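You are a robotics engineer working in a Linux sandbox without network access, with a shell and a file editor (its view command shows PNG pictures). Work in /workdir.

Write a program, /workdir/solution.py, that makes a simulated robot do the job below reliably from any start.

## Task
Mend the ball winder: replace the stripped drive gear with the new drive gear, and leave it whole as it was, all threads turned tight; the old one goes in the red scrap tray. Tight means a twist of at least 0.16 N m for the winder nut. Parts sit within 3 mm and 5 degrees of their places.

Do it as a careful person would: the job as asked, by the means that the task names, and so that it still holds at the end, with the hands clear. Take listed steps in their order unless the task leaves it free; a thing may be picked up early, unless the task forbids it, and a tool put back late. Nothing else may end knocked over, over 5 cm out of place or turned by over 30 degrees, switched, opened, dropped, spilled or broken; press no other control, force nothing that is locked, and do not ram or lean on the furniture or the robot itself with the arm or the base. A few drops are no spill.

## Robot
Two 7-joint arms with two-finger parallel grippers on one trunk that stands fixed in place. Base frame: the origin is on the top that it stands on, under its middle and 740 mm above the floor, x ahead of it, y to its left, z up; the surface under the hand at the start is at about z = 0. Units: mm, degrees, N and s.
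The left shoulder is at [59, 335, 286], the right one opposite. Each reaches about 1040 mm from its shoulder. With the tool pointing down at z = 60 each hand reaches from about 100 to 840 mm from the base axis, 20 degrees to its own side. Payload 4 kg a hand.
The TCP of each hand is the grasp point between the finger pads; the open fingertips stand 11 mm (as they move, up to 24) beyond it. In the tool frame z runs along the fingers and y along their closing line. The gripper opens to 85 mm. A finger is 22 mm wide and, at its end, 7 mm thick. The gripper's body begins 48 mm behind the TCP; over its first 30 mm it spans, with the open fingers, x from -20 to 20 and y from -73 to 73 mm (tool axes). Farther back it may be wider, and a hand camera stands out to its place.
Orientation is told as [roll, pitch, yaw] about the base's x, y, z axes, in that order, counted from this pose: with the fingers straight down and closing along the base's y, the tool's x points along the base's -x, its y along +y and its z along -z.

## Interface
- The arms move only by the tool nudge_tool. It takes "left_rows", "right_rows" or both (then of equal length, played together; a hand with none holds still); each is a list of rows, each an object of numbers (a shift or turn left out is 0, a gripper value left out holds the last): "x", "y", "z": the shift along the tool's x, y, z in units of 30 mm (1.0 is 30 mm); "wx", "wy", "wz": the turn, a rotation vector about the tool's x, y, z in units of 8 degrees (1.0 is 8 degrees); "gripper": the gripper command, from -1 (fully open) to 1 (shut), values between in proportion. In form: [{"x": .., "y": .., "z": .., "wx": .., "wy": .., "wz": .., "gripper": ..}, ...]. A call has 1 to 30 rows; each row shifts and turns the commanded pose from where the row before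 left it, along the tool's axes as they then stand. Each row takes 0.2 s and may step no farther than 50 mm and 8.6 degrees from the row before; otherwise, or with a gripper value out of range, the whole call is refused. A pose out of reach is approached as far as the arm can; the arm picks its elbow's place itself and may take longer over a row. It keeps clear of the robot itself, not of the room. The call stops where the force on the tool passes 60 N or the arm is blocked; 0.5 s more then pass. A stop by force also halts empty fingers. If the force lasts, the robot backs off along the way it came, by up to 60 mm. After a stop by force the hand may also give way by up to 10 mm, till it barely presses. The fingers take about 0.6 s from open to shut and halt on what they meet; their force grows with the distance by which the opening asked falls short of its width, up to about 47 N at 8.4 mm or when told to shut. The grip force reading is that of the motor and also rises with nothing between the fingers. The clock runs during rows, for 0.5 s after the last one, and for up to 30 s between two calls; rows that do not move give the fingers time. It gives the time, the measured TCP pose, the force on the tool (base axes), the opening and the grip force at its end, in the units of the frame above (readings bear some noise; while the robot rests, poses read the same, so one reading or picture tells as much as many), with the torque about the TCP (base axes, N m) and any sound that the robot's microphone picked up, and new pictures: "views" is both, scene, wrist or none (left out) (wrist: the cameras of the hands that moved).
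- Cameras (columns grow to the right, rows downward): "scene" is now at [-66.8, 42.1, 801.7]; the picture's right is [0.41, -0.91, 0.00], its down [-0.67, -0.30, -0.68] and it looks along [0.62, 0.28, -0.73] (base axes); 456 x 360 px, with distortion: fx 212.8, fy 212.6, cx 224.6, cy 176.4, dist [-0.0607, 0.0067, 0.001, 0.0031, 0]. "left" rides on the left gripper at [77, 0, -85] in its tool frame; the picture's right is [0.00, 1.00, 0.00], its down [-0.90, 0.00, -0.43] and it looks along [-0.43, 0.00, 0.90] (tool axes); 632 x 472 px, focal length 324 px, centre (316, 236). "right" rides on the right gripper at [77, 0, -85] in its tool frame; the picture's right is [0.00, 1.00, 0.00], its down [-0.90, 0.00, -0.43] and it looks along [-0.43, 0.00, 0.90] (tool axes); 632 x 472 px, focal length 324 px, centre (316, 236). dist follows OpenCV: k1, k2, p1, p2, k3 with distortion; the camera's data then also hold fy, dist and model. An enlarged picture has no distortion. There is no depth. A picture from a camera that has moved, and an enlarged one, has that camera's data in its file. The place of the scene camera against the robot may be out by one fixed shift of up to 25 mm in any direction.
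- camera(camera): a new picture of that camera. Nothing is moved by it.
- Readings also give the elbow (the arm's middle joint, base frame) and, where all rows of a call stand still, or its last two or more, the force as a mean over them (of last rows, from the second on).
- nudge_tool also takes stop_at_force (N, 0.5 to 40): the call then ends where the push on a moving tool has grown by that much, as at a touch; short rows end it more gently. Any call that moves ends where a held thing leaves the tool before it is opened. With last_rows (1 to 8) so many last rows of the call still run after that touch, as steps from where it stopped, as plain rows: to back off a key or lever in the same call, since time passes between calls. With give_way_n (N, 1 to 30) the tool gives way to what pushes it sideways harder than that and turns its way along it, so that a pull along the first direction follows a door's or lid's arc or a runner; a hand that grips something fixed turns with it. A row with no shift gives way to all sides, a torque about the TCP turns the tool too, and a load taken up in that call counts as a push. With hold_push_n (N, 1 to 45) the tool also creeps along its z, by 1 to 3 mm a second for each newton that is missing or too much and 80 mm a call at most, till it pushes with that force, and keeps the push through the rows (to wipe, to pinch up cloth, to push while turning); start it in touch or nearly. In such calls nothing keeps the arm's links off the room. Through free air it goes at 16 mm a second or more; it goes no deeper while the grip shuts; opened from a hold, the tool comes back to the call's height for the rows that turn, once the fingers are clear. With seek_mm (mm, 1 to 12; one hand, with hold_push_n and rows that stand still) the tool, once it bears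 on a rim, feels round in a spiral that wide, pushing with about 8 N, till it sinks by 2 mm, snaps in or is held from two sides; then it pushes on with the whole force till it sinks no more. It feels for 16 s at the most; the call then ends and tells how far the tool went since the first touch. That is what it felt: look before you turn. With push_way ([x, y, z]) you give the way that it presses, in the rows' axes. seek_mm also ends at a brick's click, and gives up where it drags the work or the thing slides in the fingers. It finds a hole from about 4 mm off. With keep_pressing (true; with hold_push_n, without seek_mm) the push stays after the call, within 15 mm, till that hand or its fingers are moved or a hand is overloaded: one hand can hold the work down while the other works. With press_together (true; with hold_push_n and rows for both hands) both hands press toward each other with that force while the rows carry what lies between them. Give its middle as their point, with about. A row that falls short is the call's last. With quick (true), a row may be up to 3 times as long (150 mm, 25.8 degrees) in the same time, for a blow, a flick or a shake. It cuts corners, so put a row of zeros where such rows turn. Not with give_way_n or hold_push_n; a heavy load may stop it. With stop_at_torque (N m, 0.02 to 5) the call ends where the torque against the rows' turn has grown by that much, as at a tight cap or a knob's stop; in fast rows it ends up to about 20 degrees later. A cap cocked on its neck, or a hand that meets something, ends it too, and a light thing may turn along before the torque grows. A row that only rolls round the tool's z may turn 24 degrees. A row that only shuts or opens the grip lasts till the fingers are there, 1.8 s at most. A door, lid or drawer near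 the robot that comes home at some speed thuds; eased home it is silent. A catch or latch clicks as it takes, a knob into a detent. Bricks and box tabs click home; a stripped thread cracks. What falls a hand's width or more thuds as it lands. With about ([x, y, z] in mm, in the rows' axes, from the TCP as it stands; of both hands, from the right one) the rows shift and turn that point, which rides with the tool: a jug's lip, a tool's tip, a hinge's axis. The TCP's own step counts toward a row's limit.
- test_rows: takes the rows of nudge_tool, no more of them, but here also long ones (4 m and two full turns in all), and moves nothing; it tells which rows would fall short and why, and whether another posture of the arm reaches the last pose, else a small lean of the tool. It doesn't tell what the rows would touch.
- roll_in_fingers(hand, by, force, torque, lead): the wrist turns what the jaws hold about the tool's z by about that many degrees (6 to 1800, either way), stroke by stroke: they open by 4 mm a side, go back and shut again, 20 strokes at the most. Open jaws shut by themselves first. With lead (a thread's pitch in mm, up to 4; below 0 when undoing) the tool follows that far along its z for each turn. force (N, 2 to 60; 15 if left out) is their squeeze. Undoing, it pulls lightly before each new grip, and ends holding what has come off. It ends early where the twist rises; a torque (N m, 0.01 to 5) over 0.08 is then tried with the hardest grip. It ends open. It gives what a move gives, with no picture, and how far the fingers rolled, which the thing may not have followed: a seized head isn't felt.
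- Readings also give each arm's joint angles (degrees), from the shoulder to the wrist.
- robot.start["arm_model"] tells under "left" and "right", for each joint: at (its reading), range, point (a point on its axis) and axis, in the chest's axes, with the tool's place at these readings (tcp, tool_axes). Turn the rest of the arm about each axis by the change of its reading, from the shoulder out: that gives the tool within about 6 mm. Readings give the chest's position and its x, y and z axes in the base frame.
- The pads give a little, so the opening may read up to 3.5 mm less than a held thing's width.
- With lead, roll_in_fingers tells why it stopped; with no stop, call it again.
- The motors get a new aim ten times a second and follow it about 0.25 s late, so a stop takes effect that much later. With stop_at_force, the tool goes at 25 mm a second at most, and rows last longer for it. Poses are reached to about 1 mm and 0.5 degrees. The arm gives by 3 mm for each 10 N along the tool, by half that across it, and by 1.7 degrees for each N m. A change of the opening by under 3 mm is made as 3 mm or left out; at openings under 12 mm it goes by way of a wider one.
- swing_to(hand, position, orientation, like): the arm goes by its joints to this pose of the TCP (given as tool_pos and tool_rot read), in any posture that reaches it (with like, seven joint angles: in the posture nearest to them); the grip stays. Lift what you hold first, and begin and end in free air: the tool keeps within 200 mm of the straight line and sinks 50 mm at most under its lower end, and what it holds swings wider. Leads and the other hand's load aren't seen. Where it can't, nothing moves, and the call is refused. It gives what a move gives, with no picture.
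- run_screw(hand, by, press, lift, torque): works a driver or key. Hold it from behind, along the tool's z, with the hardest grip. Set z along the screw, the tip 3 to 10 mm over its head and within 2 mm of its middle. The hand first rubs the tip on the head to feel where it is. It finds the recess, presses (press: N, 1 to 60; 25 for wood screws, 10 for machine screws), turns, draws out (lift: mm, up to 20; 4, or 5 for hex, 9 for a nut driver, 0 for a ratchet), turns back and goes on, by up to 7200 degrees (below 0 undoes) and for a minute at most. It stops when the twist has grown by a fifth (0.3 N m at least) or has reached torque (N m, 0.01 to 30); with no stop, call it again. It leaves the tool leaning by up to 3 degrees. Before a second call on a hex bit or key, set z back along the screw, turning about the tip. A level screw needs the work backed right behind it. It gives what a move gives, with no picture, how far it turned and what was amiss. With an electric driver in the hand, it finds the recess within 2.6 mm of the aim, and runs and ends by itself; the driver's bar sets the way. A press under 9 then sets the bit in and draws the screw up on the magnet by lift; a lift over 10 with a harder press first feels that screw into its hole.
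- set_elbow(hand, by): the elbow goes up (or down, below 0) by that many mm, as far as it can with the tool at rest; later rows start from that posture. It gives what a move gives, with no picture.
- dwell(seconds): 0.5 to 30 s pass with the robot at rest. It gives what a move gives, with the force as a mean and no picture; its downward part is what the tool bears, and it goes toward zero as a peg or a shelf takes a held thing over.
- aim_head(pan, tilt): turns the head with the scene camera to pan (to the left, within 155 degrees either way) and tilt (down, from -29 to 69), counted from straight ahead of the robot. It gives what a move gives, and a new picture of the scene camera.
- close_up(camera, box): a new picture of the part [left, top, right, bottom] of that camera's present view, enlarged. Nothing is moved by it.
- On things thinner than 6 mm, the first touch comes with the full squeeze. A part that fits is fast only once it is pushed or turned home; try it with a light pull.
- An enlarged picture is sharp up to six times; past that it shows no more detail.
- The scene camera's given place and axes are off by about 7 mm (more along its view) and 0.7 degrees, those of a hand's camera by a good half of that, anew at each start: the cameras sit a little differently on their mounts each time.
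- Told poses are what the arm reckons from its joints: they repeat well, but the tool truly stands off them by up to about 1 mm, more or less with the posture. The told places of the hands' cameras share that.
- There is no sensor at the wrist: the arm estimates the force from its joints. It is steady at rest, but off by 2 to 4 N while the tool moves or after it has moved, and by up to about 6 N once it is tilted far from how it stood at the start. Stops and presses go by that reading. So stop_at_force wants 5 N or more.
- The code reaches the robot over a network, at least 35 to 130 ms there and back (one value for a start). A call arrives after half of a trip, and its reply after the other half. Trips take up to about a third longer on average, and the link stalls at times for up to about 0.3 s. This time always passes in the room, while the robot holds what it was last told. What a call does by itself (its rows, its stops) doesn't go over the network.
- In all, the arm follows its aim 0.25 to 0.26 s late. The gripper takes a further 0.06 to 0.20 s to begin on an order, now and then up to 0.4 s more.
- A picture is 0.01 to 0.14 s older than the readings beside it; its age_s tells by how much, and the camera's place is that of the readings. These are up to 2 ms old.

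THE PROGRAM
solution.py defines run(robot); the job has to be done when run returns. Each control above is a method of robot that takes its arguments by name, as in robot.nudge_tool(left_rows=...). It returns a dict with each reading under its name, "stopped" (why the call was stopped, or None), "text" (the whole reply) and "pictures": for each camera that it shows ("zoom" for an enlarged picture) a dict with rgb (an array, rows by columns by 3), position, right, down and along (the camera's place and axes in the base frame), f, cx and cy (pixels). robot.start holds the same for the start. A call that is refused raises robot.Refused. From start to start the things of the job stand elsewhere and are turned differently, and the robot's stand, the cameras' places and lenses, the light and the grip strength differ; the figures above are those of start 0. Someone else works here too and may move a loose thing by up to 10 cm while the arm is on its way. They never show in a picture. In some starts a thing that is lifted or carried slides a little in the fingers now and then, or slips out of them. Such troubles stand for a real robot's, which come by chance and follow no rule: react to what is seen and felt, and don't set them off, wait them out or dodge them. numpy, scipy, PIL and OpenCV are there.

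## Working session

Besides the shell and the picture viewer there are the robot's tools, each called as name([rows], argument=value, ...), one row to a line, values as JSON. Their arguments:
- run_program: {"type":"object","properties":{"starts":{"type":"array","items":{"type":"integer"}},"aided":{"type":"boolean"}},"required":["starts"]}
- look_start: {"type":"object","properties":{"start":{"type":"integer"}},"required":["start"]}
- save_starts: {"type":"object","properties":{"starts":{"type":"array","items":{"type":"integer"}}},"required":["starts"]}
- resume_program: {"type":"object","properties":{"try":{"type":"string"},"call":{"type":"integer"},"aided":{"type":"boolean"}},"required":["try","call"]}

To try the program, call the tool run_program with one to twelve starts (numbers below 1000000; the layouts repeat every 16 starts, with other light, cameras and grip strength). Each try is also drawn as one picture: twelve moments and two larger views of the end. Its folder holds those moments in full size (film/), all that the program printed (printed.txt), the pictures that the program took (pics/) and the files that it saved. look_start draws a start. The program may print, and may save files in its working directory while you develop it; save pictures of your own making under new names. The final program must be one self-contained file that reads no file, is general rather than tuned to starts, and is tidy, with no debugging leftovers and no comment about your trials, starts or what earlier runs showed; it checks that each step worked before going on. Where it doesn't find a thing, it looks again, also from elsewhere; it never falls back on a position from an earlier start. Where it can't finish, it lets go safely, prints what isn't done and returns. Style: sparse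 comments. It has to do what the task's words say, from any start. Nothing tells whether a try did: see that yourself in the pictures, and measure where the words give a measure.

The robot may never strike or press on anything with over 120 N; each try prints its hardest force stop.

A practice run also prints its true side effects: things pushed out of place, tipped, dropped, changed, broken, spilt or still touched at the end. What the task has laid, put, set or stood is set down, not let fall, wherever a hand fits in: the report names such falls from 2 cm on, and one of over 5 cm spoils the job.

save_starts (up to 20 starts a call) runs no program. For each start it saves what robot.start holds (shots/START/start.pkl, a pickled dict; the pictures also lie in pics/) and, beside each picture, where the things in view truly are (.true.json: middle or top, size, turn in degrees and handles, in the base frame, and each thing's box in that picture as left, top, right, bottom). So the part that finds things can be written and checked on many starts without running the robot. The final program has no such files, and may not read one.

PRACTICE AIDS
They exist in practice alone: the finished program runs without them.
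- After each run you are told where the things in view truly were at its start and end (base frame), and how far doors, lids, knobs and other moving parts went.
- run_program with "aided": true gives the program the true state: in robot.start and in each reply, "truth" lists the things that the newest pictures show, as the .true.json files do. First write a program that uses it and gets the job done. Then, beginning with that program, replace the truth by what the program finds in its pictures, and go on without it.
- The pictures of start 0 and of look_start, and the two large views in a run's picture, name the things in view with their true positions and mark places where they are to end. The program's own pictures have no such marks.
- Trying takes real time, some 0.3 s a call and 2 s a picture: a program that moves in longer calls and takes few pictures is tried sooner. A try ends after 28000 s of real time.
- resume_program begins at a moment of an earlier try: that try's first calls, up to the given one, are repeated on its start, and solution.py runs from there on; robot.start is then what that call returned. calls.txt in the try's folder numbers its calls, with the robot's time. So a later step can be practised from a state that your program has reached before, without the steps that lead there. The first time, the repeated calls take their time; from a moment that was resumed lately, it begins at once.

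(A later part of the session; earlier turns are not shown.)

```bash
cd /workdir && cat src/f_job.py
```

```text
# ---------------------------------------------------------------- the job

NUT_LOOSE = 6.4
NUT_PITCH = 1.0
NUT_TORQUE = 0.3
HEADROOM = 8.0
CLEAR_HEIGHT = 250.0
REST = (-150, 130, 370)
NUDGES = ((0, 0), (-1, 0), (1, 0), (0, 1), (0, -1), (-2, 0), (2, 0), (1.5, 1.5), (-1.5, -1.5), (1.5, -1.5), (-1.5, 1.5))


def spun(T, angle):
    return T @ upright((0, 0, 0), angle)


def quarter_nearest(T, other):
    return spun(T, 90 * round(yaw_of(inv(T) @ other) / 90))


class Job:
    def __init__(self, robot):
        self.robot, self.arm = robot, Arm(robot)
        self.bench, self.hold = Bench(self.arm), None

    # ---- getting about

    def clearance(self):
        """A function that tells by how much a tool pose is too low for safe travel."""
        b = self.bench
        heights, cargo = b.heights(8, b.held), hand_points(self.arm.width)
        if b.held:
            cargo = np.r_[cargo, carry(b.grip, b.held.points(1500))]

        def lack(T):
            points = carry(T, cargo)
            return (heights(points) + HEADROOM - points[:, 2]).max()
        return lack

    def route(self, goal):
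        """The lowest short way over the parts to a pose, or to the first safe one above it."""
        arm, lack, start = self.arm, self.clearance(), self.arm.pose
        goal = shifted(goal, UP * max(0.0, lack(goal)))
        direct = arm.line(start, goal, 10, 5)
        s = np.arange(1, len(direct) + 1) / len(direct)
        side = np.cross(goal[:3, 3] - start[:3, 3], UP)
        best = None
        for bow in (0, -0.15, 0.15, -0.3, 0.3):
            path = [shifted(T, side * bow * np.sin(np.pi * t)) for T, t in zip(direct, s)]
            need = np.array([lack(T) for T in path])
            for first in np.unique(np.linspace(max(0.0, min(lack(start), need[0])), max(0.0, need.max()), 9)):
                last = max(0.0, ((need - first * (1 - s)) / s).max())
                way = [shifted(T, UP * (first + (last - first) * t)) for T, t in zip(path, s)]
                slack = np.array([arm.slack(T) for T in way])
                cost = first + last + 1.5 * abs(bow) ** 1.5 * np.linalg.norm(side) + 20 * max(0.0, 8 - slack.min(), slack.max() - 460)
                if best is None or cost < best[0]:
                    best = cost, first, last, way
        _, first, last, way = best
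        step = 25 if self.bench.held else 40
        poses = arm.line(start, shifted(start, UP * first), step) + [shifted(start, UP * first)] if first > 1 else []
        for T, following in zip(way, way[1:]):
            if not near(poses[-1] if poses else start, following, step, 8.3):
                poses.append(T)
        poses += way[-1:]
        if last > 1:
            poses += way[-1:] + arm.line(way[-1], goal, step)
        return poses

    def rest(self):
        """Take the hand up into free air and unwind the arm there."""
        arm, point = self.arm, carry(self.bench.home, REST)
        goal = pose(point, hand_turn(arm.azimuth(point) - 180))
        if arm.rise(max(5.0, CLEAR_HEIGHT - arm.pose[2, 3]), 30) and arm.move(goal):
            arm.swing(goal)

    def travel(self, goal):
        arm = self.arm
        for unwind in (arm.twisted(), True):
            if unwind:
                self.rest()
            poses = self.route(goal)
            if not arm.follow(poses):
                break
            if near(arm.pose, poses[-1], 8, 4):
                return
        raise Hindered('the hand did not get to its place')

    def watch(self, point, distance, yaw=None, lean=15, details=()):
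        arm = self.arm
        tool = arm.gaze(point, distance, arm.azimuth(point) - 180 if yaw is None else yaw, lean)
        if tool is None:
            return []
        with suppress(Hindered):
            self.travel(tool)
        if not arm.holding and arm.width < 80:
            arm.jaws(85)
        return self.bench.look(*details)

    # ---- finding things

    def bobbin_spots(self):
        """Places of teal patches of the bobbin's size, from the first pictures and then from a look round."""
        def pictures():
            yield from (self.robot.start['pictures'][name] for name in ('left', 'scene', 'right'))
            for pan in (30, -20, 80):
                yield self.robot.aim_head(pan=pan, tilt=45)['pictures']['scene']

        for picture in pictures():
            view = View(picture, camera_pose(picture))
            _, _, stats, middles = cv2.connectedComponentsWithStats((self.bench.light.agree(view.tones, TEAL) > 0.8).astype(np.uint8))
            spots = view.ground(middles[1:], 100.0)
            areas = stats[1:, cv2.CC_STAT_AREA] * (view.project(spots)[1] / view.f) ** 2
            yield from (spots[k] for k in np.argsort(np.abs(np.log(areas / 3500)))[:2] if 700 < areas[k] < 12000)

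    def survey(self):
        arm, b = self.arm, self.bench
        arm.jaws(85)
        for spot in self.bobbin_spots():
            above = arm.gaze(spot - UP * 50, 400, arm.azimuth(spot) - 180, 20)
            if above is not None and arm.follow(arm.line(arm.pose, above) + [above]):
                views = b.look()
                if b.find_winder(views[0], spot):
                    break
        else:
            raise Unfinished('the winder was not found')
        shots = [(views[0], arm.pose @ arm.mount)]
        b.calibrate(shots, 5)
        b.sample_mat(views)
        for turn, lean in ((90, -25), (270, 35), (180, 20)):
            views = self.watch(carry(b.home, (0, 0, 45)), 280, yaw_of(b.home) - turn, lean)
            if views:
                shots.append((views[0], arm.pose @ arm.mount))
                b.calibrate(shots, 10)
        if b.calibrate(shots, 3) < 3:
            raise Unfinished('the winder could not be measured')
        b.sample_mat([view for view, _ in shots])
        self.note_turns([view for view, _ in shots[1:]])
        self.find(b.tray)
        self.find(b.new)

    def note_turns(self, views):
        """Record how the crank and the bobbin are turned, so that they go back the same way."""
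        b = self.bench
        for part, driven in ((b.crank, (b.old, b.new, b.nut)), (b.bobbin, (b.pinion,))):
            starts = [spun(part.T, yaw) for yaw in range(0, part.period, 10)]
            found = best_fit(part.shape, starts, views, b.blockers(part), (0.4, 0.4, 0.5, 1, 1, 8), 5)
            if not b.convinces(part, found, views):
                raise Unfinished(f'the {part.name} is not on the winder')
            for p in (part, *driven):
                p.seat = upright(p.seat[:3, 3], wrap(yaw_of(inv(b.base.T) @ found.T), part.period))
                if p.mounted:
                    p.T = b.base.T @ p.seat

    def examine(self, part, spot):
        """Look at a spot from three sides for a part that may lie in any way."""
        b, views = self.bench, []
        spot = np.r_[spot[:2], b.home[2, 3] + 35]
        for yaw, lean in ((None, 15), (yaw_of(b.home) - 90, -25), (yaw_of(b.home) - 180, 45)):
            views += self.watch(spot, 300, yaw, lean, [(spot, 60 + part.shape.size().max() / 2)])[1:]
        if len(views) < 2:
            return False
        b.track_winder(views)
        return b.locate(part, views, spot)

    def scan(self, part, point, turn, tried):
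        b = self.bench
        views = self.watch(point, 380, self.arm.azimuth(point) - 180 + turn)
        return views and (b.search(part, views) or any(self.examine(part, spot) for spot in b.leads(part, views[0], tried)))

    def find(self, part):
        """Look for a part round its last place, then all over the board."""
        b = self.bench
        if part.T is not None and ((b.on_mat(part.T) and self.scan(part, part.middle(), 0, [])) or self.examine(part, part.middle())):
            return
        along = sorted((-230, 0, 230), key=lambda x: abs(x - part.park[0]))
        for turn, across in ((0, 70), (60, 70), (30, -40)):
            tried = []
            if any(self.scan(part, carry(b.home, (x, across, 0)), turn, tried) for x in along):
                return
        raise Unfinished(f'the {part.name} was not found')

    def confirm(self, part, views):
        if not (views and self.bench.measure(part, views)):
            self.find(part)

    def details(self, part):
        b = self.bench
        close = {b.new: (40, 30), b.nut: (8, 32), b.bobbin: (70, 32), b.crank: (10, 40), b.pinion: (45, 32)}
        return [(carry(part.T, UP * close[part][0]), close[part][1])] if part in close else []

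    # ---- planning a grasp

    def strain(self, tool):
        """How awkward a tool pose is for the arm."""
        arm = self.arm
        slant = 180 - tilt_of(tool)
        if slant > 68 or abs(tool[2, 1]) > 0.65 or not arm.reaches(tool):
            return np.inf
        slack = arm.slack(shifted(tool, UP * 75))
        return np.inf if slack < 10 else abs(arm.roll(tool)) / 50 + max(0, 40 - slack) / 10 + max(0, slant - 42) / 4 + 8 * abs(tool[2, 1])

    def has_access(self, part, T, hold):
        """Whether the open hand can come straight down to a hold on a part at T."""
        b, tool = self.bench, T @ hold.T
        if b.grounded(tool, hold.opening):
            return False
        points = np.r_[b.surfaces(part), carry(T, part.shape.skin[:, :3])]
        return not any(b.touches(shifted(tool, UP * up), hold.opening, points) for up in (0, 12, 25, 40, 60))

    def ends(self, part, hold, goal):
        """A toppled part may also be set down leaning, to drop upright, or lying so that the next grasp can right it."""
        yield 0, goal
        if part.toppled() and tilt_of(goal) < 1:
            spot = carry(goal, part.shape.middle())
            for angle in (12, -12, 22, -22) + ((90, -90) if tilt_of(part.T) > 125 else ()):
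                yield abs(angle) / 3, self.bench.laid(part, spot, turned((goal @ hold.T)[:3, 1] * angle) @ goal[:3, :3])
            rot = turned(UP * (yaw_of(goal) - heading(part.T[:3, 2]))) @ part.T[:3, :3]
            yield 40 + abs(wrap(yaw_of(goal) - self.arm.azimuth(spot) - 180)) / 6, self.bench.laid(part, spot, rot)

    def plan(self, part, goals, rough):
        """The easiest hold, with the pose in which it leaves the part."""
        holds = rough_holds(part, self.arm.outward(part.middle())) if rough else part.holds
        holds = [(hold.cost + self.strain(part.T @ hold.T), hold) for hold in holds]
        holds = [(cost, hold) for cost, hold in sorted(holds, key=lambda item: item[0]) if cost < np.inf]
        reachable = lru_cache(None)(partial(self.has_access, part, part.T))
        if rough:
            holds = list(islice(((cost, hold) for cost, hold in holds if reachable(hold)), 20))
        for poses in islice(goals(part), 10):
            ways = [(cost + extra + self.strain(end @ hold.T), hold, end)
                    for cost, hold in holds for goal in poses for extra, end in self.ends(part, hold, goal)]
            ways = (way for way in sorted(ways, key=lambda way: way[0]) if way[0] < np.inf and reachable(way[1]))
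            for _, hold, end in islice(ways, 120):
                if self.has_access(part, end, hold):
                    self.hold = hold
                    return hold, end
            holds = [(cost, hold) for cost, hold in holds if reachable(hold)]
        raise Awkward(f'there is no way to take the {part.name}')

    def free_places(self, part, rots=None):
        """Lists of poses on the mat with room for a part, the nearest to its usual place first."""
        b = self.bench
        heights, points, taken = b.heights(20, part), part.points(200), []
        if rots is None:
            rots = [spun(b.home, yaw)[:3, :3] for yaw in range(0, 360, 30 if part.toppled() else part.period)]
        for spot in sorted(lattice((0, 150, 0), (380, 60, 0), 10), key=lambda spot: np.linalg.norm(spot[:2] - part.park)):
            if all(np.linalg.norm(spot - other) > 25 for other in taken):
                poses = [b.laid(part, carry(b.home, spot), rot) for rot in rots]
                poses = [T for T in poses if b.on_board(carry(T, points), 3).all() and heights(carry(T, points)).max() < b.home[2, 3] + 1]
                if poses:
                    taken.append(spot)
                    yield poses

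    def open_places(self, part):
        """Free places for a part that stays tilted as it is; a flat one on its edge is leant over, to fall flat."""
        rot = turned(UP * wrap(yaw_of(self.bench.home) - yaw_of(part.T), 180)) @ part.T[:3, :3]
        if tilt_of(rot) > 60 and not part.toppled():
            rot = turned(unit(np.cross(rot[:, 2], UP)) * 33) @ rot
        return self.free_places(part, [turned(UP * yaw) @ rot for yaw in range(0, 360, 45)])

    def tray_places(self, part):
        yield [spun(self.bench.flat(self.bench.tray.T, 4), yaw) for yaw in range(0, 360, 45)]

    def seat(self, part):
        b = self.bench
        seat = b.base.T @ part.seat
        if part in b.drivers:
            return spun(seat, wrap(yaw_of(b.drivers[part].T) - yaw_of(seat), 90))
        return shifted(seat, UP * NUT_LOOSE) if part is b.nut else seat

    def seat_places(self, part):
        yield [spun(self.seat(part), yaw) for yaw in range(0, 360, part.period)]

    # ---- taking and putting

    def approach(self, part, goals, rough):
        """Hover over a part and measure it until the grasp is settled."""
        b = self.bench
        hold, end = self.plan(part, goals, rough)
        for _ in range(6):
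            believed, tool = part.T, part.T @ hold.T
            self.travel(shifted(tool, UP * 40))
            if abs(self.arm.width - hold.opening) > 2:
                self.arm.jaws(hold.opening)
            views = b.look(*self.details(part))
            seen = b.measure(part, views)
            if seen and near(part.T, believed, 6, 2.5):
                return hold, end
            if not seen:
                self.find(part)
            hold, end = self.plan(part, goals, rough)
            if seen and near(part.T @ hold.T, tool, 8, 9):
                return hold, end
        raise Hindered(f'the {part.name} keeps moving')

    def lift(self):
        return self.arm.rise(max(12.0, self.clearance()(self.arm.pose) + 1), 5, stop_at_force=16)

    def pick(self, part, goals, rough=False):
        arm, b = self.arm, self.bench
        hold, end = self.approach(part, goals, rough)
        tool = part.T @ hold.T
        if not arm.sink(tool, (6, 0)):
            raise Hindered(f'the fingers met something on the way to the {part.name}')
        arm.jaws(0)
        if not (2 if rough else hold.width - 4.5) < arm.reply['left_grip_width'] < hold.width + 2.5:
            raise Hindered(f'the {part.name} is not between the fingers')
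        grip = inv(arm.pose) @ part.T
        b.held, b.grip, arm.holding = part, shifted(grip, (0, -carry(grip, hold.point)[1], 0)), True
        part.mounted = False
        if not self.lift():
            arm.move(tool, 3, stop_at_force=12)
            self.release()
            raise Hindered(f'the {part.name} does not come free')
        return end

    def release(self):
        arm, b = self.arm, self.bench
        if b.held:
            b.held.T = arm.pose @ b.grip
        b.held = None
        arm.jaws(min(85, arm.width + 16))
        top = shifted(arm.pose, UP * 42)
        arm.follow(arm.line(arm.pose, top, 11) + [top])

    def hover(self, goal, height):
        self.travel(shifted(goal, UP * height) @ inv(self.bench.grip))

    def lower(self, goal, gentle_from, force=11):
        """Sink till the held part is just past `goal`, slowly from that height on; gives what is still missing."""
        arm, b = self.arm, self.bench
        tool = goal @ inv(b.grip)
        slow, start = shifted(tool, UP * min(gentle_from, arm.pose[2, 3] - tool[2, 3])), arm.pose
        poses = arm.line(start, slow, 3.5) if start[2, 3] > slow[2, 3] + 0.5 else []
        free = arm.follow(poses + arm.line(slow, shifted(tool, -UP), 1.4), stop_at_force=force)
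        gap = arm.pose[2, 3] - tool[2, 3]
        if not free:
            arm.rise(1.0)
        return gap

    def another_place(self, part, rot, avoid=None):
        """A free place for the held part, turned like this or else as it hangs from an upright hand."""
        b = self.bench
        for attitude in (rot, hand_turn(yaw_of(b.home) - 180) @ b.grip[:3, :3]):
            for (T,) in self.free_places(part, [attitude]):
                if (avoid is None or not near(T, avoid, 30, 1)) and self.strain(T @ inv(b.grip)) < np.inf:
                    return T
        raise Unfinished(f'there is no room to lay the {part.name} down')

    def park(self, part, goal):
        b = self.bench
        for attempt in range(5):
            self.hover(goal, 14)
            views = b.look()
            doubt = 3 if b.track_held(views) and not attempt else 12
            if b.mat_is_free(part, goal, views[0]) or attempt == 4:
                self.arm.align(goal @ inv(b.grip))
                if self.lower(goal, doubt + 1) < doubt:
                    self.release()
                    part.T = part.T if part.toppled() else b.flat(part.T)
                    return
            self.arm.rise(60)
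            views = b.look()
            for other in b.others(part):
                if not other.mounted and not b.measure(other, views):
                    b.search(other, views)
            goal = self.another_place(part, goal[:3, :3], goal)
        raise Unfinished(f'the {part.name} cannot be laid down')

    def discard(self, part, goal):
        b = self.bench
        for _ in range(4):
            self.hover(goal, 26)
            views = b.look()
            b.track_held(views)
            seen = b.measure(b.tray, views, 6)
            if not seen:
                self.find(b.tray)
            before, goal = goal, pose(b.flat(b.tray.T, 4)[:3, 3], goal[:3, :3])
            if seen and near(before, goal, 10, 1):
                self.arm.align(goal @ inv(b.grip))
                if self.lower(goal, 4) < 3:
                    self.release()
                    part.T = b.flat(part.T, 4)
                    return
                self.arm.rise(25)
        raise Hindered(f'the {part.name} does not go into the tray')

    def install(self, part, goal):
        arm, b = self.arm, self.bench
        entry = part.entry - (goal[2, 3] - b.base.T[2, 3])
        self.hover(goal, entry + 10)
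        nudges = list(NUDGES)
        for _ in range(len(NUDGES) + 6):
            part.T = arm.pose @ b.grip
            views = b.look(*self.details(part))
            if not b.track_held(views):
                raise Hindered(f'the {part.name} sits askew in the fingers')
            b.track_winder(views)
            goal = quarter_nearest(self.seat(part), part.T if part is b.new else goal)
            tool = goal @ inv(b.grip)
            if b.touches(tool, arm.width + 10, b.surfaces(part), 0.5) or not arm.reaches(tool):
                raise Hindered(f'the {part.name} has shifted too far in the fingers')
            height = max(part.T[2, 3] - goal[2, 3], entry + 3)
            if not near(shifted(tool, UP * (arm.pose[2, 3] - tool[2, 3])), arm.pose, 4, 2.5):
                self.hover(goal, height)
                continue
            goal = shifted(goal, turned(UP * heading(tool[:3, 1])) @ np.r_[nudges.pop(0)[::-1], 0])
            if arm.sink(goal @ inv(b.grip), (entry + 5.5, entry + 2), 4):
                gap = self.lower(shifted(goal, UP * (entry - 4)), 10) + entry - 4
                if gap < entry - 3:
                    gap = self.lower(goal, 3, 14)
                if gap < 1.6:
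                    self.release()
                    part.T, part.mounted = goal, True
                    return
            arm.rise(max(5.0, tool[2, 3] + entry + 10 - arm.pose[2, 3]), 4)
            if not nudges:
                break
        raise Hindered(f'the {part.name} does not go onto the winder')

    def seated(self, part):
        seat, loose = self.seat(part), part is self.bench.nut
        turn = abs(wrap(yaw_of(part.T) - yaw_of(seat), part.period))
        return np.linalg.norm(part.T[:3, 3] - seat[:3, 3]) < 2.2 and tilt_of(part.T) < (8 if loose else 3.8) and (loose or turn < 4)

    def parked(self, part):
        return self.bench.on_mat(part.T)

    def in_tray(self, part):
        x, y, z = (inv(self.bench.tray.T) @ part.T)[:3, 3]
        return max(abs(x), abs(y)) < 16 and z < 7 and tilt_of(part.T) < 4

    def recover(self, part):
        """Get the hand empty and clear, and find the part again."""
        arm, b = self.arm, self.bench
        if arm.holding and self.lift():
            self.park(part, self.another_place(part, b.flat(arm.pose @ b.grip)[:3, :3]))
            self.confirm(part, b.look(*self.details(part)))
        else:
            self.release()
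            part.mounted = False
            self.find(part)

    def bring(self, part, attempt, arrived):
        """Repeat an attempt to move a part until it is seen where it belongs.

        A part that is awkward to take is first shifted into the open, and one that has toppled is stood up.
        """
        upset = None
        for _ in range(12):
            try:
                if upset:
                    self.recover(part)
                awkward, upset = isinstance(upset, Awkward), None
                if awkward:
                    self.park(part, self.pick(part, self.open_places, rough=True))
                elif part.toppled():
                    self.park(part, self.pick(part, self.free_places))
                else:
                    attempt()
                self.confirm(part, self.bench.look(*self.details(part)))
                if arrived(part):
                    return
            except (Slipped, Hindered) as trouble:
                print(f'{part.name}: {trouble}; trying again')
                if self.hold and isinstance(trouble, Hindered):
                    self.hold.cost += 3
                upset, self.hold = trouble, None
        raise Unfinished(f'the {part.name} could not be moved to its place')

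    # ---- the nut

    def over_nut(self):
        """Measure the nut from above; gives its height over the seat and the tool pose that turns it."""
        b, site = self.bench, self.bench.nut.sites[0]
        rot, reach = hand_turn(yaw_of(b.crank.T) + 180), site.low + fingertip(site.width)
        self.travel(pose(b.nut.T[:3, 3] + UP * (reach + 36), rot))
        views = b.look(*self.details(b.nut))
        b.track_winder(views)
        seat = b.base.T @ b.nut.seat
        found = b.match(b.nut, [shifted(seat, UP * up) for up in (0, 3, NUT_LOOSE)], views, (0.3, 0.3, 4, 0.7, 0.7, 1), 3)
        if not b.convinces(b.nut, found, views):
            raise Hindered('the nut is not on its stud')
        b.nut.T = found.T
        return found.T[2, 3] - seat[2, 3], pose((*seat[:2, 3], found.T[2, 3] + reach), rot)

    def reach_nut(self, tool):
        self.arm.jaws(self.bench.nut.sites[0].width + 9)
        if not self.arm.sink(tool, (6, 0)):
            raise Hindered('the fingers met something on the way to the nut')

    def spin_nut(self, tool, strokes):
        """Turn the nut by strokes of a third of a turn; a negative number undoes it."""
        arm, way, width = self.arm, float(np.sign(strokes)), self.bench.nut.sites[0].width
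        lead = way * NUT_PITCH / 3
        self.reach_nut(tool)
        for k in range(abs(strokes)):
            too_high = np.clip(arm.pose[2, 3] - tool[2, 3] + k * lead, -1, 1)
            if not arm.send(roll_rows(-way * (120 if k else 60), too_high / 2) + [jaw_command(0 if way < 0 and k == 0 else width - 6)]
                            + roll_rows(way * 120, lead) + [jaw_command(width + 9)]):
                raise Hindered('the hand was stopped while turning the nut')
        arm.send(roll_rows(-way * 60, 0))
        arm.rise(30, 10)

    def undo_nut(self):
        """Unscrew until the nut stands at the top of its stud, or near it and rising no more."""
        before = None
        for _ in range(5):
            height, tool = self.over_nut()
            if before is not None and height > NUT_LOOSE - (2.2 if height < before + 0.4 else 0.8):
                return
            left = NUT_LOOSE if height < NUT_LOOSE / 2 else max(NUT_LOOSE - height, 0.5)
            self.spin_nut(tool, -int(np.ceil(left * 3 / NUT_PITCH + 2.5)))
            before = height
        raise Hindered('the nut does not come undone')

    def tighten_nut(self):
        tight = False
        for _ in range(7):
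            height, tool = self.over_nut()
            if height > NUT_LOOSE / 2:
                self.spin_nut(tool, int((min(height, NUT_LOOSE) - 1) * 3 / NUT_PITCH))
                tight = False
            elif tight:
                return
            else:
                self.reach_nut(tool)
                tight = any(self.wrench() for _ in range(4))
                self.arm.rise(30, 10)
        raise Hindered('the nut does not go tight')

    def wrench(self):
        """Roll the nut on; tells whether it stood firm against the full torque."""
        reply = self.arm.take(self.robot.roll_in_fingers(hand='left', by=540, force=15, lead=NUT_PITCH, torque=NUT_TORQUE))
        return 'torque asked for' in (reply['stopped'] or '') and abs(reply['fingers rolled']) < 10

    # ---- all of it

    def take_off(self, part):
        def attempt():
            if part is self.bench.nut and part.mounted:
                self.undo_nut()
            self.park(part, self.pick(part, self.free_places))
        self.bring(part, attempt, self.parked)

    def scrap(self):
        part = self.bench.old
        self.bring(part, lambda: self.discard(part, self.pick(part, self.tray_places)), self.in_tray)

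    def put_on(self, part):
        b = self.bench

        def attempt():
            if part in b.drivers and not part.mounted:
                driver = b.drivers[part]
                details = self.details(driver)
                views = self.watch(details[0][0], 220, lean=30, details=details)
                if views:
                    b.measure(driver, views)
            self.install(part, self.pick(part, self.seat_places))
        self.bring(part, attempt, self.seated)

    def fasten(self):
        nut = self.bench.nut
        for _ in range(3):
            if not nut.mounted:
                self.put_on(nut)
            try:
                return self.tighten_nut()
            except Hindered as trouble:
                print(f'{nut.name}: {trouble}; trying again')
                self.recover(nut)
        raise Unfinished('the nut could not be tightened')

    def check_tray(self):
        b = self.bench
        views = self.watch(b.tray.middle(), 320)
        self.confirm(b.tray, views)
        self.confirm(b.old, views)
        if not self.in_tray(b.old):
            self.scrap()

    def steps(self):
        b = self.bench
        return ([('find the winder, the tray and the new gear', self.survey)]
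                + [(f'take off the {p.name}', partial(self.take_off, p)) for p in (b.bobbin, b.nut, b.crank, b.bridge)]
                + [('put the stripped gear in the tray', self.scrap)]
                + [(f'fit the {p.name}', partial(self.put_on, p)) for p in (b.new, b.bridge, b.crank)]
                + [('fit and tighten the nut', self.fasten), ('fit the bobbin', partial(self.put_on, b.bobbin)),
                   ('check the tray', self.check_tray)])

    def withdraw(self):
        """Set down whatever is held and take the hand clear."""
        arm, b = self.arm, self.bench
        if arm.holding:
            arm.rise(b.home[2, 3] - 5 - carry(arm.pose @ b.grip, b.held.points())[:, 2].min(), 2.5, stop_at_force=10)
        self.release()
        if b.home is not None:
            self.rest()


def run(robot):
    job = Job(robot)
    steps = job.steps()
    try:
        while steps:
            steps[0][1]()
            steps.pop(0)
        print('The winder is mended.')
    except Exception as trouble:
        print(f'Stopped: {trouble}. Not done: {"; ".join(name for name, _ in steps)}.')
    try:
        job.withdraw()
    except Slipped:
        job.withdraw()
```

```bash
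cd /workdir && cat src/d_arm.py && cat /tmp/t.py && cat sub.py dev.py rep.sh mkdrop.sh
```

```text
# ---------------------------------------------------------------- the arm

class Slipped(Exception):
    """The held part has left the fingers."""


class Hindered(Exception):
    """A step has failed; it may be tried afresh."""


class Awkward(Hindered):
    """A part lies where none of its usual holds can be reached."""


class Unfinished(Exception):
    """The job cannot be taken further."""


def hand_turn(yaw, lean=0.0):
    """Tool rotation at this yaw, with the fingers swung toward the camera's side by `lean`."""
    return turned(UP * yaw) @ turned((0, lean, 0)) @ TOOL_DOWN


def camera_pose(picture):
    return pose(picture['position'], turned(turn_of(np.c_[picture['right'], picture['down'], picture['along']])))


def jaw_command(width):
    return {'gripper': float(np.clip(1 - 2 * width / 85, -1, 1))}


def roll_rows(angle, advance):
    count = int(np.ceil(abs(angle) / 24))
    return [{'wz': angle / count / 8, 'z': float(advance / count / 30)}] * count


class Arm:
    def __init__(self, robot):
        self.robot, self.holding = robot, False
        self.take(robot.start)
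        model = robot.start['arm_model']['left']
        joints = np.array(model['point'])
        self.shoulder = joints[1] + robot.start['chest position']
        self.upper, self.fore = np.linalg.norm(joints[3] - joints[1]), np.linalg.norm(joints[5] - joints[3])
        self.wrist = np.linalg.norm(joints[5] - model['tcp'])
        self.mount = inv(self.pose) @ camera_pose(robot.start['pictures']['left'])

    @property
    def width(self):
        return int(np.clip(round(self.reply['left_grip_width']), 0, 85))

    def azimuth(self, point):
        return heading(point - self.shoulder)

    def outward(self, point):
        """The axis that swings the fingers away from the shoulder."""
        return np.cross(turned(UP * self.azimuth(point))[:, 0], UP)

    def roll(self, T):
        """The hand's turn from the middle of the last joint's range."""
        return wrap(heading(T[:3, 1]) + 90 - self.azimuth(T[:3, 3]))

    def slack(self, T):
        """How much farther the arm could stretch at this pose."""
        return self.upper + self.fore - np.linalg.norm(T[:3, 3] - self.wrist * T[:3, 2] - self.shoulder)

    def bend(self, T):
        """The angle between the forearm and the tool, with the elbow up."""
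        along = T[:3, 3] - self.wrist * T[:3, 2] - self.shoulder
        far, along = np.linalg.norm(along), unit(along)
        dip = np.arccos(np.clip((self.fore ** 2 + far ** 2 - self.upper ** 2) / (2 * self.fore * far), -1, 1))
        forearm = along * np.cos(dip) + unit(along * along[2] - UP) * np.sin(dip)
        return np.degrees(np.arccos(np.clip(forearm @ T[:3, 2], -1, 1)))

    def reaches(self, T):
        return 14 < self.slack(T) < 420 and abs(self.roll(T)) < 160 and self.bend(T) < 112

    def twisted(self):
        """Whether the wrist has wound away from the elbow-up posture that all plans count on."""
        return abs(self.reply['left_joint angles'][6] + self.roll(self.pose)) > 75

    def line(self, A, B, step=35.0, turn=8.0):
        """Poses from A to B, turning the way that the wrist can."""
        yaws = [self.roll(T) + self.azimuth(T[:3, 3]) for T in (A, B)]
        leans = [turned(-UP * yaw) @ T[:3, :3] for yaw, T in zip(yaws, (A, B))]
        swing, shift = turn_of(leans[0].T @ leans[1]), B[:3, 3] - A[:3, 3]
        count = int(np.ceil(max(np.linalg.norm(shift) / step, (abs(yaws[1] - yaws[0]) + np.linalg.norm(swing)) / turn, 1e-6)))
        return [pose(A[:3, 3] + s * shift, turned(UP * (yaws[0] + s * (yaws[1] - yaws[0]))) @ leans[0] @ turned(s * swing))
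                for s in np.arange(1, count + 1) / count]

    def take(self, reply):
        rot = Rotation.from_euler('xyz', reply['left_tool_rot'], degrees=True).as_matrix()
        self.reply, self.pose = reply, pose(reply['left_tool_pos'], rot @ TOOL_DOWN)
        if self.holding and ('left the tool' in (reply['stopped'] or '') or reply['left_grip_width'] < 2):
            self.holding = False
            raise Slipped('it slipped out of the fingers')
        return reply

    def send(self, rows, **options):
        """Play rows; tells whether they ran without a stop."""
        for k in range(0, len(rows), 30):
            if self.take(self.robot.nudge_tool(left_rows=rows[k:k + 30], **options))['stopped']:
                return False
        return True

    def follow(self, poses, **options):
        poses = [T for A, B in zip([self.pose] + poses, poses) for T in ([B] if near(A, B, 49, 8.5) else self.line(A, B))]
        rows = []
        for A, B in zip([self.pose] + poses, poses):
            step = twist_of(inv(A) @ B) / [30, 30, 30, 8, 8, 8]
            rows.append(dict(zip(('x', 'y', 'z', 'wx', 'wy', 'wz'), map(float, step))))
        return self.send(rows, **options)

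    def move(self, goal, step=35.0, **options):
        return self.follow(self.line(self.pose, goal, step), **options)

    def rise(self, by, step=20.0, **options):
        return self.move(shifted(self.pose, UP * by), step, **options)

    def swing(self, goal):
        """Go by the joints to a pose in free air, ending with the elbow up."""
        angles = Rotation.from_matrix(goal[:3, :3] @ TOOL_DOWN).as_euler('xyz', degrees=True)
        like = np.array([-self.azimuth(goal[:3, 3]), 20, 0, 80, 0, 80, -self.roll(goal)])
        with suppress(self.robot.Refused):
            self.take(self.robot.swing_to(hand='left', position=goal[:3, 3].tolist(), orientation=angles.tolist(), like=like.tolist()))

    def align(self, goal):
        """Move at the present height to stand straight above a pose."""
        above = shifted(goal, UP * (self.pose[2, 3] - goal[2, 3]))
        return near(self.pose, above, 1.5, 1) or self.move(above, 10, stop_at_force=12)

    def sink(self, goal, stages, step=5.0):
        """Go down toward a pose through these heights above it; each stage takes out the lag that the last one left."""
        return self.align(goal) and all(self.move(shifted(goal, UP * height), step, stop_at_force=12)
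                                        for height in stages if self.pose[2, 3] > goal[2, 3] + height + 1)

    def jaws(self, width):
        if width:
            self.holding = False
        self.send([jaw_command(width)])

    def picture(self, box=None):
        if box is None:
            self.take(self.robot.dwell(seconds=0.5))
            return self.robot.camera(camera='left')['pictures']['left']
        return self.robot.close_up(camera='left', box=[float(v) for v in box])['pictures']['zoom']

    def gaze(self, target, distance, yaw, lean):
        """A tool pose within reach that shows `target` above the fingers in the picture."""
        offset = carry(self.mount, distance * unit(np.array([0, -0.15, 1])))
        for extra in sorted(range(-54, 55, 6), key=abs):
            rot = turned(self.outward(target) * extra) @ hand_turn(yaw, lean)
            T = pose(target - rot @ offset, rot)
            if self.reaches(T) and tilt_of(T) > 122:
                return T
        return None

exec(open('/workdir/dev.py').read())
j,b,views=restore('036_start114',31,2)
p=b.old; print(j.W(p.T),j.W(j.arm.pose))
for n in (184,191):
    c=json.load(open('/workdir/runs/035_start114/pics/%d_left.json'%n)); 
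    pic=dict(rgb=cv2.imread('/workdir/runs/035_start114/pics/%d_left.png'%n)[:,:,::-1],f=views[0].f,cx=views[0].centre[0]+.5,cy=views[0].centre[1]+.5)
    cam=camera_pose(c); tool=cam@inv(j.arm.mount)
    v=View(pic,cam@b.correction,hand_solids(22)[:-1]@inv(tool))
    before=tool@b.grip; pads=tool@pose((0,0,fingertip(22)-8)); others=b.blockers(p)
    print(j.W(tool),j.W(before))
    t=time.time()
    for drop in (0,5,10,15,20,25,30):
        for spread in ((5,.5,5,.7,10,2),(5,.5,12,.7,10,6)):
            f=fit(p.shape,before,[v],others,spread,5,pads,shifted(before,-UP*drop)); print(drop,j.W(f.T),'%.2f %.0f'%(f.score,f.seen))
    print(time.time()-t)
def sub(f,a,b):
    f='/workdir/src/'+f if '/' not in f else f
    s=open(f).read(); assert s.count(a)==1,(f,s.count(a),a); open(f,'w').write(s.replace(a,b))
import sys, pickle, json, glob, os, time
for f in sorted(glob.glob('/workdir/src/[a-z]_*.py')): exec(compile(open(f).read(),f,'exec'))
np.set_printoptions(precision=2,suppress=True,linewidth=200)
WT=upright((693.0,452.55,11),45)
def Wp(u,v,z,yaw=0): return WT@upright((u,v,z-11),yaw)
def inW(T):
    t=inv(WT)@T; return np.r_[t[:3,3]+[0,0,11],turn_of(t[:3,:3])]
def cam_of(pc): return pose(pc['position'],np.c_[pc['right'],pc['down'],pc['along']])
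def load(f,X=np.eye(4)):
    pc=pickle.load(open('/workdir/runs/'+f.replace('/','_start0/')+'.pkl','rb'))
    v=View(pc,cam_of(pc)@X); v.tool=pose(pc['tool_p'],pc['tool_R']); v.width=pc.get('width',85.3); v.truth=pc.get('truth'); v.name=f
    return v
def draw(view,items,solids=np.zeros((0,18,4)),k=2,box=None):
    im=view.rgb.astype(np.uint8)[:,:,::-1]
    x0,y0,x1,y1=box or (0,0,*view.size)
    im=cv2.resize(im[y0:y1,x0:x1],None,fx=k,fy=k,interpolation=cv2.INTER_CUBIC)
    allsol=np.concatenate([solids]+[s.solids@inv(T) for s,T in items])
    cols=[(0,255,0),(255,0,255),(0,255,255),(255,255,0),(0,0,255),(255,128,0),(128,255,128),(255,255,255)]
    for i,(s,T) in enumerate(items):
        if not len(s.edges): continue
        _,px,_,_=outline(s,T,view,allsol,pitch=max(1.5,5/k))
        for p in px:
            q=((p-[x0,y0]+.5)*k-.5)
            cv2.circle(im,(int(round(q[0]*8)),int(round(q[1]*8))),5,cols[i%8],-1,cv2.LINE_AA,3)
    cv2.putText(im,getattr(view,'name',''),(3,12),0,.45,(0,255,255))
    return im
def sheet(ims,cols,out='/tmp/m.png'):
    h=max(i.shape[0] for i in ims); w=max(i.shape[1] for i in ims)
    M=np.zeros((h*((len(ims)+cols-1)//cols),w*cols,3),np.uint8)
    for k,i in enumerate(ims): M[k//cols*h:k//cols*h+i.shape[0],k%cols*w:k%cols*w+i.shape[1]]=i
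    cv2.imwrite(out,M)
NONE=np.zeros((0,18,4))

class FakeRobot:
    def __init__(s,start=0): s.start=pickle.load(open('/workdir/shots/%d/start.pkl'%start,'rb'))
def restore(run,n,start=0):
    d=pickle.load(open(glob.glob('/workdir/runs/%03d_*/L%03d.pkl'%(run,n))[0] if isinstance(run,int) else '/workdir/runs/%s/L%03d.pkl'%(run,n),'rb'))
    j=Job(FakeRobot(start)); b=j.bench; j.arm.take(d['reply'])
    for p in b.parts: p.T,p.mounted,p.seat=d['parts'][p.name]
    b.home,b.correction,b.light=d['home'],d['correction'],Light(*d['light'])
    b.held=next((p for p in b.parts if p.name==d['held']),None); b.grip=d['grip']
    for p in b.parts:
        if p.T is not None: p.T=twist(twist_of(p.T))
    if b.grip is not None: b.grip=twist(twist_of(b.grip))
    views=[View(v,v['camera'],hand_solids(j.arm.width)[:-1]@inv(j.arm.pose)) for v in d['views']]
    j.W=lambda T:twist_of(inv(b.home)@T)
    return j,b,views
#!/bin/bash
for d in runs/$1_*; do echo "== $d"; grep -h "trying\|STOP\|NOT free\|False\|DROPPED\|locate\|Stopped\|Traceback\|Error\|spun\|nut height\|mended\|leads" $d/printed.txt | cut -c1-210; awk '/INSTALL/{n=$3" "$4} /lower gap/{ if ($4>1.6) print "   miss",n,$0}' $d/printed.txt | cut -c1-140; done
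#!/bin/bash
cd /workdir; ./build.sh dbg; sed "s/SEED/$1/; s/WHICH/$2/" drop.py >> solution.py; python3 -m py_compile solution.py
```

```bash
cd /workdir && cat src/a_geo.py src/b_parts.py
```

```text
"""Replace the ball winder's drive gear with the left arm, guided by its hand camera."""
from collections import namedtuple
from contextlib import suppress
from functools import lru_cache, partial
from itertools import islice, product

import cv2
import numpy as np
from numpy.linalg import inv
from scipy import fft, ndimage
from scipy.optimize import least_squares
from scipy.spatial import ConvexHull
from scipy.spatial.transform import Rotation

UP = np.array([0.0, 0.0, 1.0])
TOOL_DOWN = np.diag([-1.0, 1.0, -1.0])


# ---------------------------------------------------------------- poses

def unit(v):
    return v / np.maximum(np.linalg.norm(v, axis=-1, keepdims=True), 1e-9)


def wrap(angle, period=360.0):
    return (angle + period / 2) % period - period / 2


def pose(at=(0, 0, 0), rot=np.eye(3)):
    T = np.eye(4)
    T[:3, :3], T[:3, 3] = rot, at
    return T


def turned(rotvec):
    return Rotation.from_rotvec(rotvec, degrees=True).as_matrix()


def turn_of(rot):
    return Rotation.from_matrix(rot).as_rotvec(degrees=True)


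def upright(at, yaw=0.0):
    return pose(at, turned(UP * yaw))


def heading(v):
    return np.degrees(np.arctan2(v[1], v[0]))


def yaw_of(T):
    return heading(T[:3, 0])


def tilt_of(T):
    return np.degrees(np.arccos(np.clip(T[2, 2], -1, 1)))


def carry(T, points):
    return np.asarray(points, float) @ T[:3, :3].T + T[:3, 3]


def shifted(T, by):
    return pose(T[:3, 3] + by, T[:3, :3])


def apart(A, B):
    """Distance and angle between two poses."""
    return np.linalg.norm(A[:3, 3] - B[:3, 3]), np.linalg.norm(turn_of(A[:3, :3].T @ B[:3, :3]))


def near(A, B, distance, angle):
    return bool(np.all(np.array(apart(A, B)) < (distance, angle)))


def lattice(middle, span, step):
    """Points `step` apart in a box that reaches `span` from its middle."""
    axes = [m + step * np.arange(-(s // step), s // step + 1) for m, s in zip(middle, span)]
    return np.stack(np.meshgrid(*axes, indexing='ij'), -1).reshape(-1, 3)


def twist(x):
    return pose(x[:3], turned(x[3:]))


def twist_of(T):
    return np.r_[T[:3, 3], turn_of(T[:3, :3])]


# ---------------------------------------------------------------- shapes

def circle(radius, sides=48):
    a = np.arange(sides) * 2 * np.pi / sides
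    return radius * np.c_[np.cos(a), np.sin(a)]


def rectangle(length, width):
    return np.array([[1, -1], [1, 1], [-1, 1], [-1, -1]]) * [length / 2, width / 2]


def toothed(count, root, tip, root_width, tip_width, phase=0.0):
    tooth = np.array([[root, -root_width / 2], [tip, -tip_width / 2], [tip, tip_width / 2], [root, root_width / 2]])
    return np.concatenate([tooth @ turned(UP * (k + phase) * 360 / count)[:2, :2].T for k in range(count)])


def encloses(polygon, points):
    sides, rays = np.roll(polygon, -1, 0) - polygon, points[:, None] - polygon
    return np.all(sides[:, 0] * rays[..., 1] >= sides[:, 1] * rays[..., 0], axis=1)


def hull_planes(points, count=18):
    planes = np.unique(ConvexHull(points).equations.round(4), axis=0)
    return planes[np.arange(count) % len(planes)]


class Shape:
    """Sampled edges to match in pictures, convex solids that hide them, and coloured surface points."""

    def __init__(self):
        self.edges = np.zeros((0, 14))
        self.solids = np.zeros((0, 18, 4))
        self.skin = np.zeros((0, 6))
        self.paint = np.zeros(0, int)
        self.hulls = []

    def size(self):
        return np.ptp(self.skin[:, :3], axis=0)

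    def middle(self):
        return self.skin[:, :3].min(0) + self.size() / 2

    @staticmethod
    def edge(a, b, n1, n2, bevel=0.0):
        length = np.linalg.norm(b - a)
        n = int(np.ceil(length / 1.5))
        at = a + np.outer((np.arange(n) + 0.5) / n, b - a) - bevel * (n1 + n2) / (1 + n1 @ n2)
        return np.c_[at, np.tile(np.r_[(b - a) / length, n1, n2, bevel, length / n], (n, 1))]

    def loft(self, outline, layers, at=(0, 0), paint=-1, bevel=0.0, core=None, edges='all'):
        """Stack `outline` at the given (z, scale) layers; edges is 'all', 'top', 'hole' or 'none'."""
        rings = np.array([np.c_[outline * s + at, np.full(len(outline), z)] for z, s in layers])
        ahead = np.roll(rings, -1, axis=1)
        faces = unit(np.cross((ahead - rings)[:-1], rings[1:] - rings[:-1])) * (-1 if edges == 'hole' else 1)
        caps = np.broadcast_to(UP, (1,) + faces.shape[1:])
        normals = np.concatenate([-caps, faces, caps])
        found = [self.edges]
        for k in {'all': range(len(rings)), 'none': []}.get(edges, [len(rings) - 1]):
            for i in range(len(outline)):
                found.append(self.edge(rings[k, i], ahead[k, i], normals[k, i], normals[k + 1, i], bevel))
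                if k and edges == 'all':
                    found.append(self.edge(rings[k - 1, i], rings[k, i], faces[k - 1, i - 1], faces[k - 1, i], bevel))
        self.edges = np.concatenate(found)
        if edges != 'hole':
            self.fill(outline if core is None else core, layers, at, paint)
        return self

    def fill(self, outline, layers, at, paint):
        coarse = outline[::max(1, len(outline) // 16)]
        rings = [np.c_[coarse * s + at, np.full(len(coarse), z)] for z, s in layers]
        skin = []
        for low, high in zip(rings, rings[1:]):
            self.solids = np.concatenate([self.solids, [hull_planes(np.r_[low, high])]])
            self.hulls.append((np.r_[low, high], paint))
            for a, b, c, d in zip(low, np.roll(low, -1, 0), high, np.roll(high, -1, 0)):
                s, t = (g.reshape(-1, 1) for g in np.meshgrid(steps(b - a), steps(c - a)))
                points = (a + s * (b - a)) * (1 - t) + (c + s * (d - c)) * t
                skin.append(np.c_[points, np.tile(unit(np.cross(b - a, c - a)), (len(points), 1))])
        for ring, side in ((rings[0], -1), (rings[-1], 1)):
            low, span = ring.min(0), np.ptp(ring, axis=0)
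            s, t = (g.ravel() for g in np.meshgrid(steps(span[0]), steps(span[1])))
            points = low + np.c_[s, t, s] * span
            skin.append(np.c_[points, np.tile(UP * side, (len(points), 1))][encloses(ring, points)])
        skin = np.concatenate(skin)
        self.skin = np.r_[self.skin, skin]
        self.paint = np.r_[self.paint, np.full(len(skin), paint)]

    def block(self, size, z0, z1, **style):
        return self.loft(rectangle(*size), [(z0, 1), (z1, 1)], **style)

    def round(self, *profile, **style):
        return self.loft(circle(1.0), profile, **style)

    def hole(self, outline, z, at=(0, 0), bevel=0.0):
        return self.loft(outline, [(z - 1, 1), (z, 1)], at, bevel=bevel, edges='hole')

    def bore(self, outline, z, at=(0, 0), bevel=0.0):
        """A hole from height z right through to the underside."""
        keep = ~encloses(outline + at, self.skin[:, :2])
        self.skin, self.paint = self.skin[keep], self.paint[keep]
        underside = Shape().hole(outline, 0, bevel=bevel)
        return self.hole(outline, z, at, bevel).join(underside, pose((*at, 0), turned((180, 0, 0))))

    def join(self, other, T):
        R = T[:3, :3]
        e = other.edges
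        self.edges = np.r_[self.edges, np.c_[carry(T, e[:, :3]), (e[:, 3:12].reshape(-1, 3, 3) @ R.T).reshape(-1, 9), e[:, 12:]]]
        self.solids = np.r_[self.solids, other.solids @ inv(T)]
        self.skin = np.r_[self.skin, np.c_[carry(T, other.skin[:, :3]), other.skin[:, 3:] @ R.T]]
        self.paint = np.r_[self.paint, other.paint]
        self.hulls += [(carry(T, points), paint) for points, paint in other.hulls]
        return self


def steps(span, pitch=4.0):
    n = max(1, int(np.ceil(np.linalg.norm(span) / pitch)))
    return (np.arange(n) + 0.5) / n


MAT, TEAL, RED, YELLOW, WHITE, WOOD, BROWN, BRASS = range(8)
GEAR_X, PINION_X, POST_X = -30.0, 70.0, 125.0
BEARINGS = (GEAR_X, 12.7), (PINION_X, 9.8)


def base_shape():
    s = Shape().block((289.8, 120), 5.6, 17.7, paint=WOOD, bevel=2.1)
    for x in (-POST_X, POST_X):
        s.block((18.1, 42), 17.7, 39.9, at=(x, 0), paint=WOOD, bevel=1.1)
        s.round((40, 4), (49.7, 4), (51.1, 2.85), at=(x, 0))
    s.round((17.7, 14.8), (19.9, 14.8), at=(GEAR_X, 0))
    s.round((20, 4), (66.7, 4), at=(GEAR_X, 0)).round((66.7, 2.9), (79.3, 2.9), (80.8, 2), at=(GEAR_X, 0))
    for corner in rectangle(274, 104):
        s.block((36, 36), 0, 13, at=corner, edges='none')
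    return s.block((4, 4), 18, 97, at=(132, -45), edges='none').block((22, 22), 97, 119, at=(132, -45), edges='none')


def pinion_shape():
    s = Shape().loft(toothed(20, 22, 27.25, 4.64, 2.4, 0.5), [(0, 1), (10, 1)], core=circle(25), edges='top')
    return s.round((10, 8.95), (33.5, 8.95)).loft(rectangle(10, 10), [(34, 1), (63, 1), (65, 0.6)])


def square_shape(paint):
    return Shape().loft(rectangle(16, 16), [(34, 1), (44.7, 1), (46, 0.85)], paint=paint)


def gear_shape(paint):
    s = square_shape(paint).round((10, 11.9), (33.25, 11.9), (34, 11.3), paint=paint)
    s.loft(toothed(60, 72.23, 77.35, 5.13, 2.42), [(0, 1), (10, 1)], paint=paint, core=circle(75), edges='top')
    return s.bore(circle(4.1), 46)


def bearings_shape():
    s = Shape()
    for x, radius in BEARINGS:
        s.hole(circle(radius), 12, at=(x, 0), bevel=0.8)
    return s


def bridge_shape():
    s = Shape().block((276, 41.8), 0, 12, paint=BROWN, bevel=0.8)
    for x, radius in ((-POST_X, 4.3), *BEARINGS, (POST_X, 4.3)):
        s.bore(circle(radius), 12, at=(x, 0), bevel=0.8)
    return s


def crank_shape():
    s = Shape().block((76, 30), 0, 11.8, at=(-22, 0), paint=WOOD, bevel=0.5).bore(rectangle(16.7, 16.7), 11.8, bevel=0.5)
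    return s.round((12, 4.7), (16, 6), (21.6, 8.8), (41.5, 8.85), (44.3, 6.3), (46, 2.5), at=(-50, 0), paint=BROWN)


def nut_shape():
    return Shape().round((0, 8), (5, 8), paint=BRASS).round((5, 13.83), (15, 13.83), paint=BRASS).bore(circle(3.2), 15)


def bobbin_shape():
    s = Shape().round((0, 36), (6, 36), (9, 19.85), (69.7, 17.45), (75, 15.1), paint=TEAL)
    return s.hole(rectangle(29, 1.65), 75).hole(rectangle(1.65, 29), 75).bore(rectangle(10.8, 10.8), 35)


def tray_shape():
    s = Shape().block((180, 180), 0, 4, paint=RED, edges='none')
    for size, at in (((170, 3), (0, 93.5)), ((170, 3), (0, -93.5)), ((3, 170), (93.5, 0)), ((3, 170), (-93.5, 0))):
        s.block(size, 0, 22, at=at, paint=RED, bevel=0.8, edges='top')
    return s


def fingertip(width):
    return np.sqrt(57.5 ** 2 - (width / 2 - 5.7) ** 2) - 33


def hand_pieces(width):
    """Corner points of convex pieces that cover the hand, in the tool frame; the last one is the camera."""
    tip, half = fingertip(width), width / 2
    pieces = [[(x, y, z) for x, y in circle(radius, 8) for z in span] for radius, span in ((41, (-150, -64)), (55, (-320, -150)))]
    for side in (-1, 1):
        for depth, corners in ((11, ((half, tip), (half + 8, tip), (half + 8, tip - 40), (half, tip - 40))),
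                               (13, ((half + 6, tip - 10), (half + 15, tip - 14), (half + 21, tip - 42), (half + 6, tip - 42))),
                               (20, ((half - 1, tip - 44), (half + 22, tip - 43), (half + 34, -55), (72, -75), (55, -100), (5, -85)))):
            pieces.append([(x, side * y, z) for x in (-depth, depth) for y, z in corners])
    pieces.append([(x, y, z) for x in (30, 100) for y in (-26, 26) for z in (-125, -68)])
    return [np.array(piece, float) for piece in pieces]


@lru_cache(maxsize=None)
def hand_solids(width):
    return np.array([hull_planes(piece) for piece in hand_pieces(width)])


@lru_cache(maxsize=None)
def hand_points(width):
    share = np.linspace(0, 1, 5)[:, None, None, None]
    points = [(piece * share + piece[:, None] * (1 - share)).reshape(-1, 3) for piece in hand_pieces(width)]
    return np.unique(np.concatenate(points).round(), axis=0)
```

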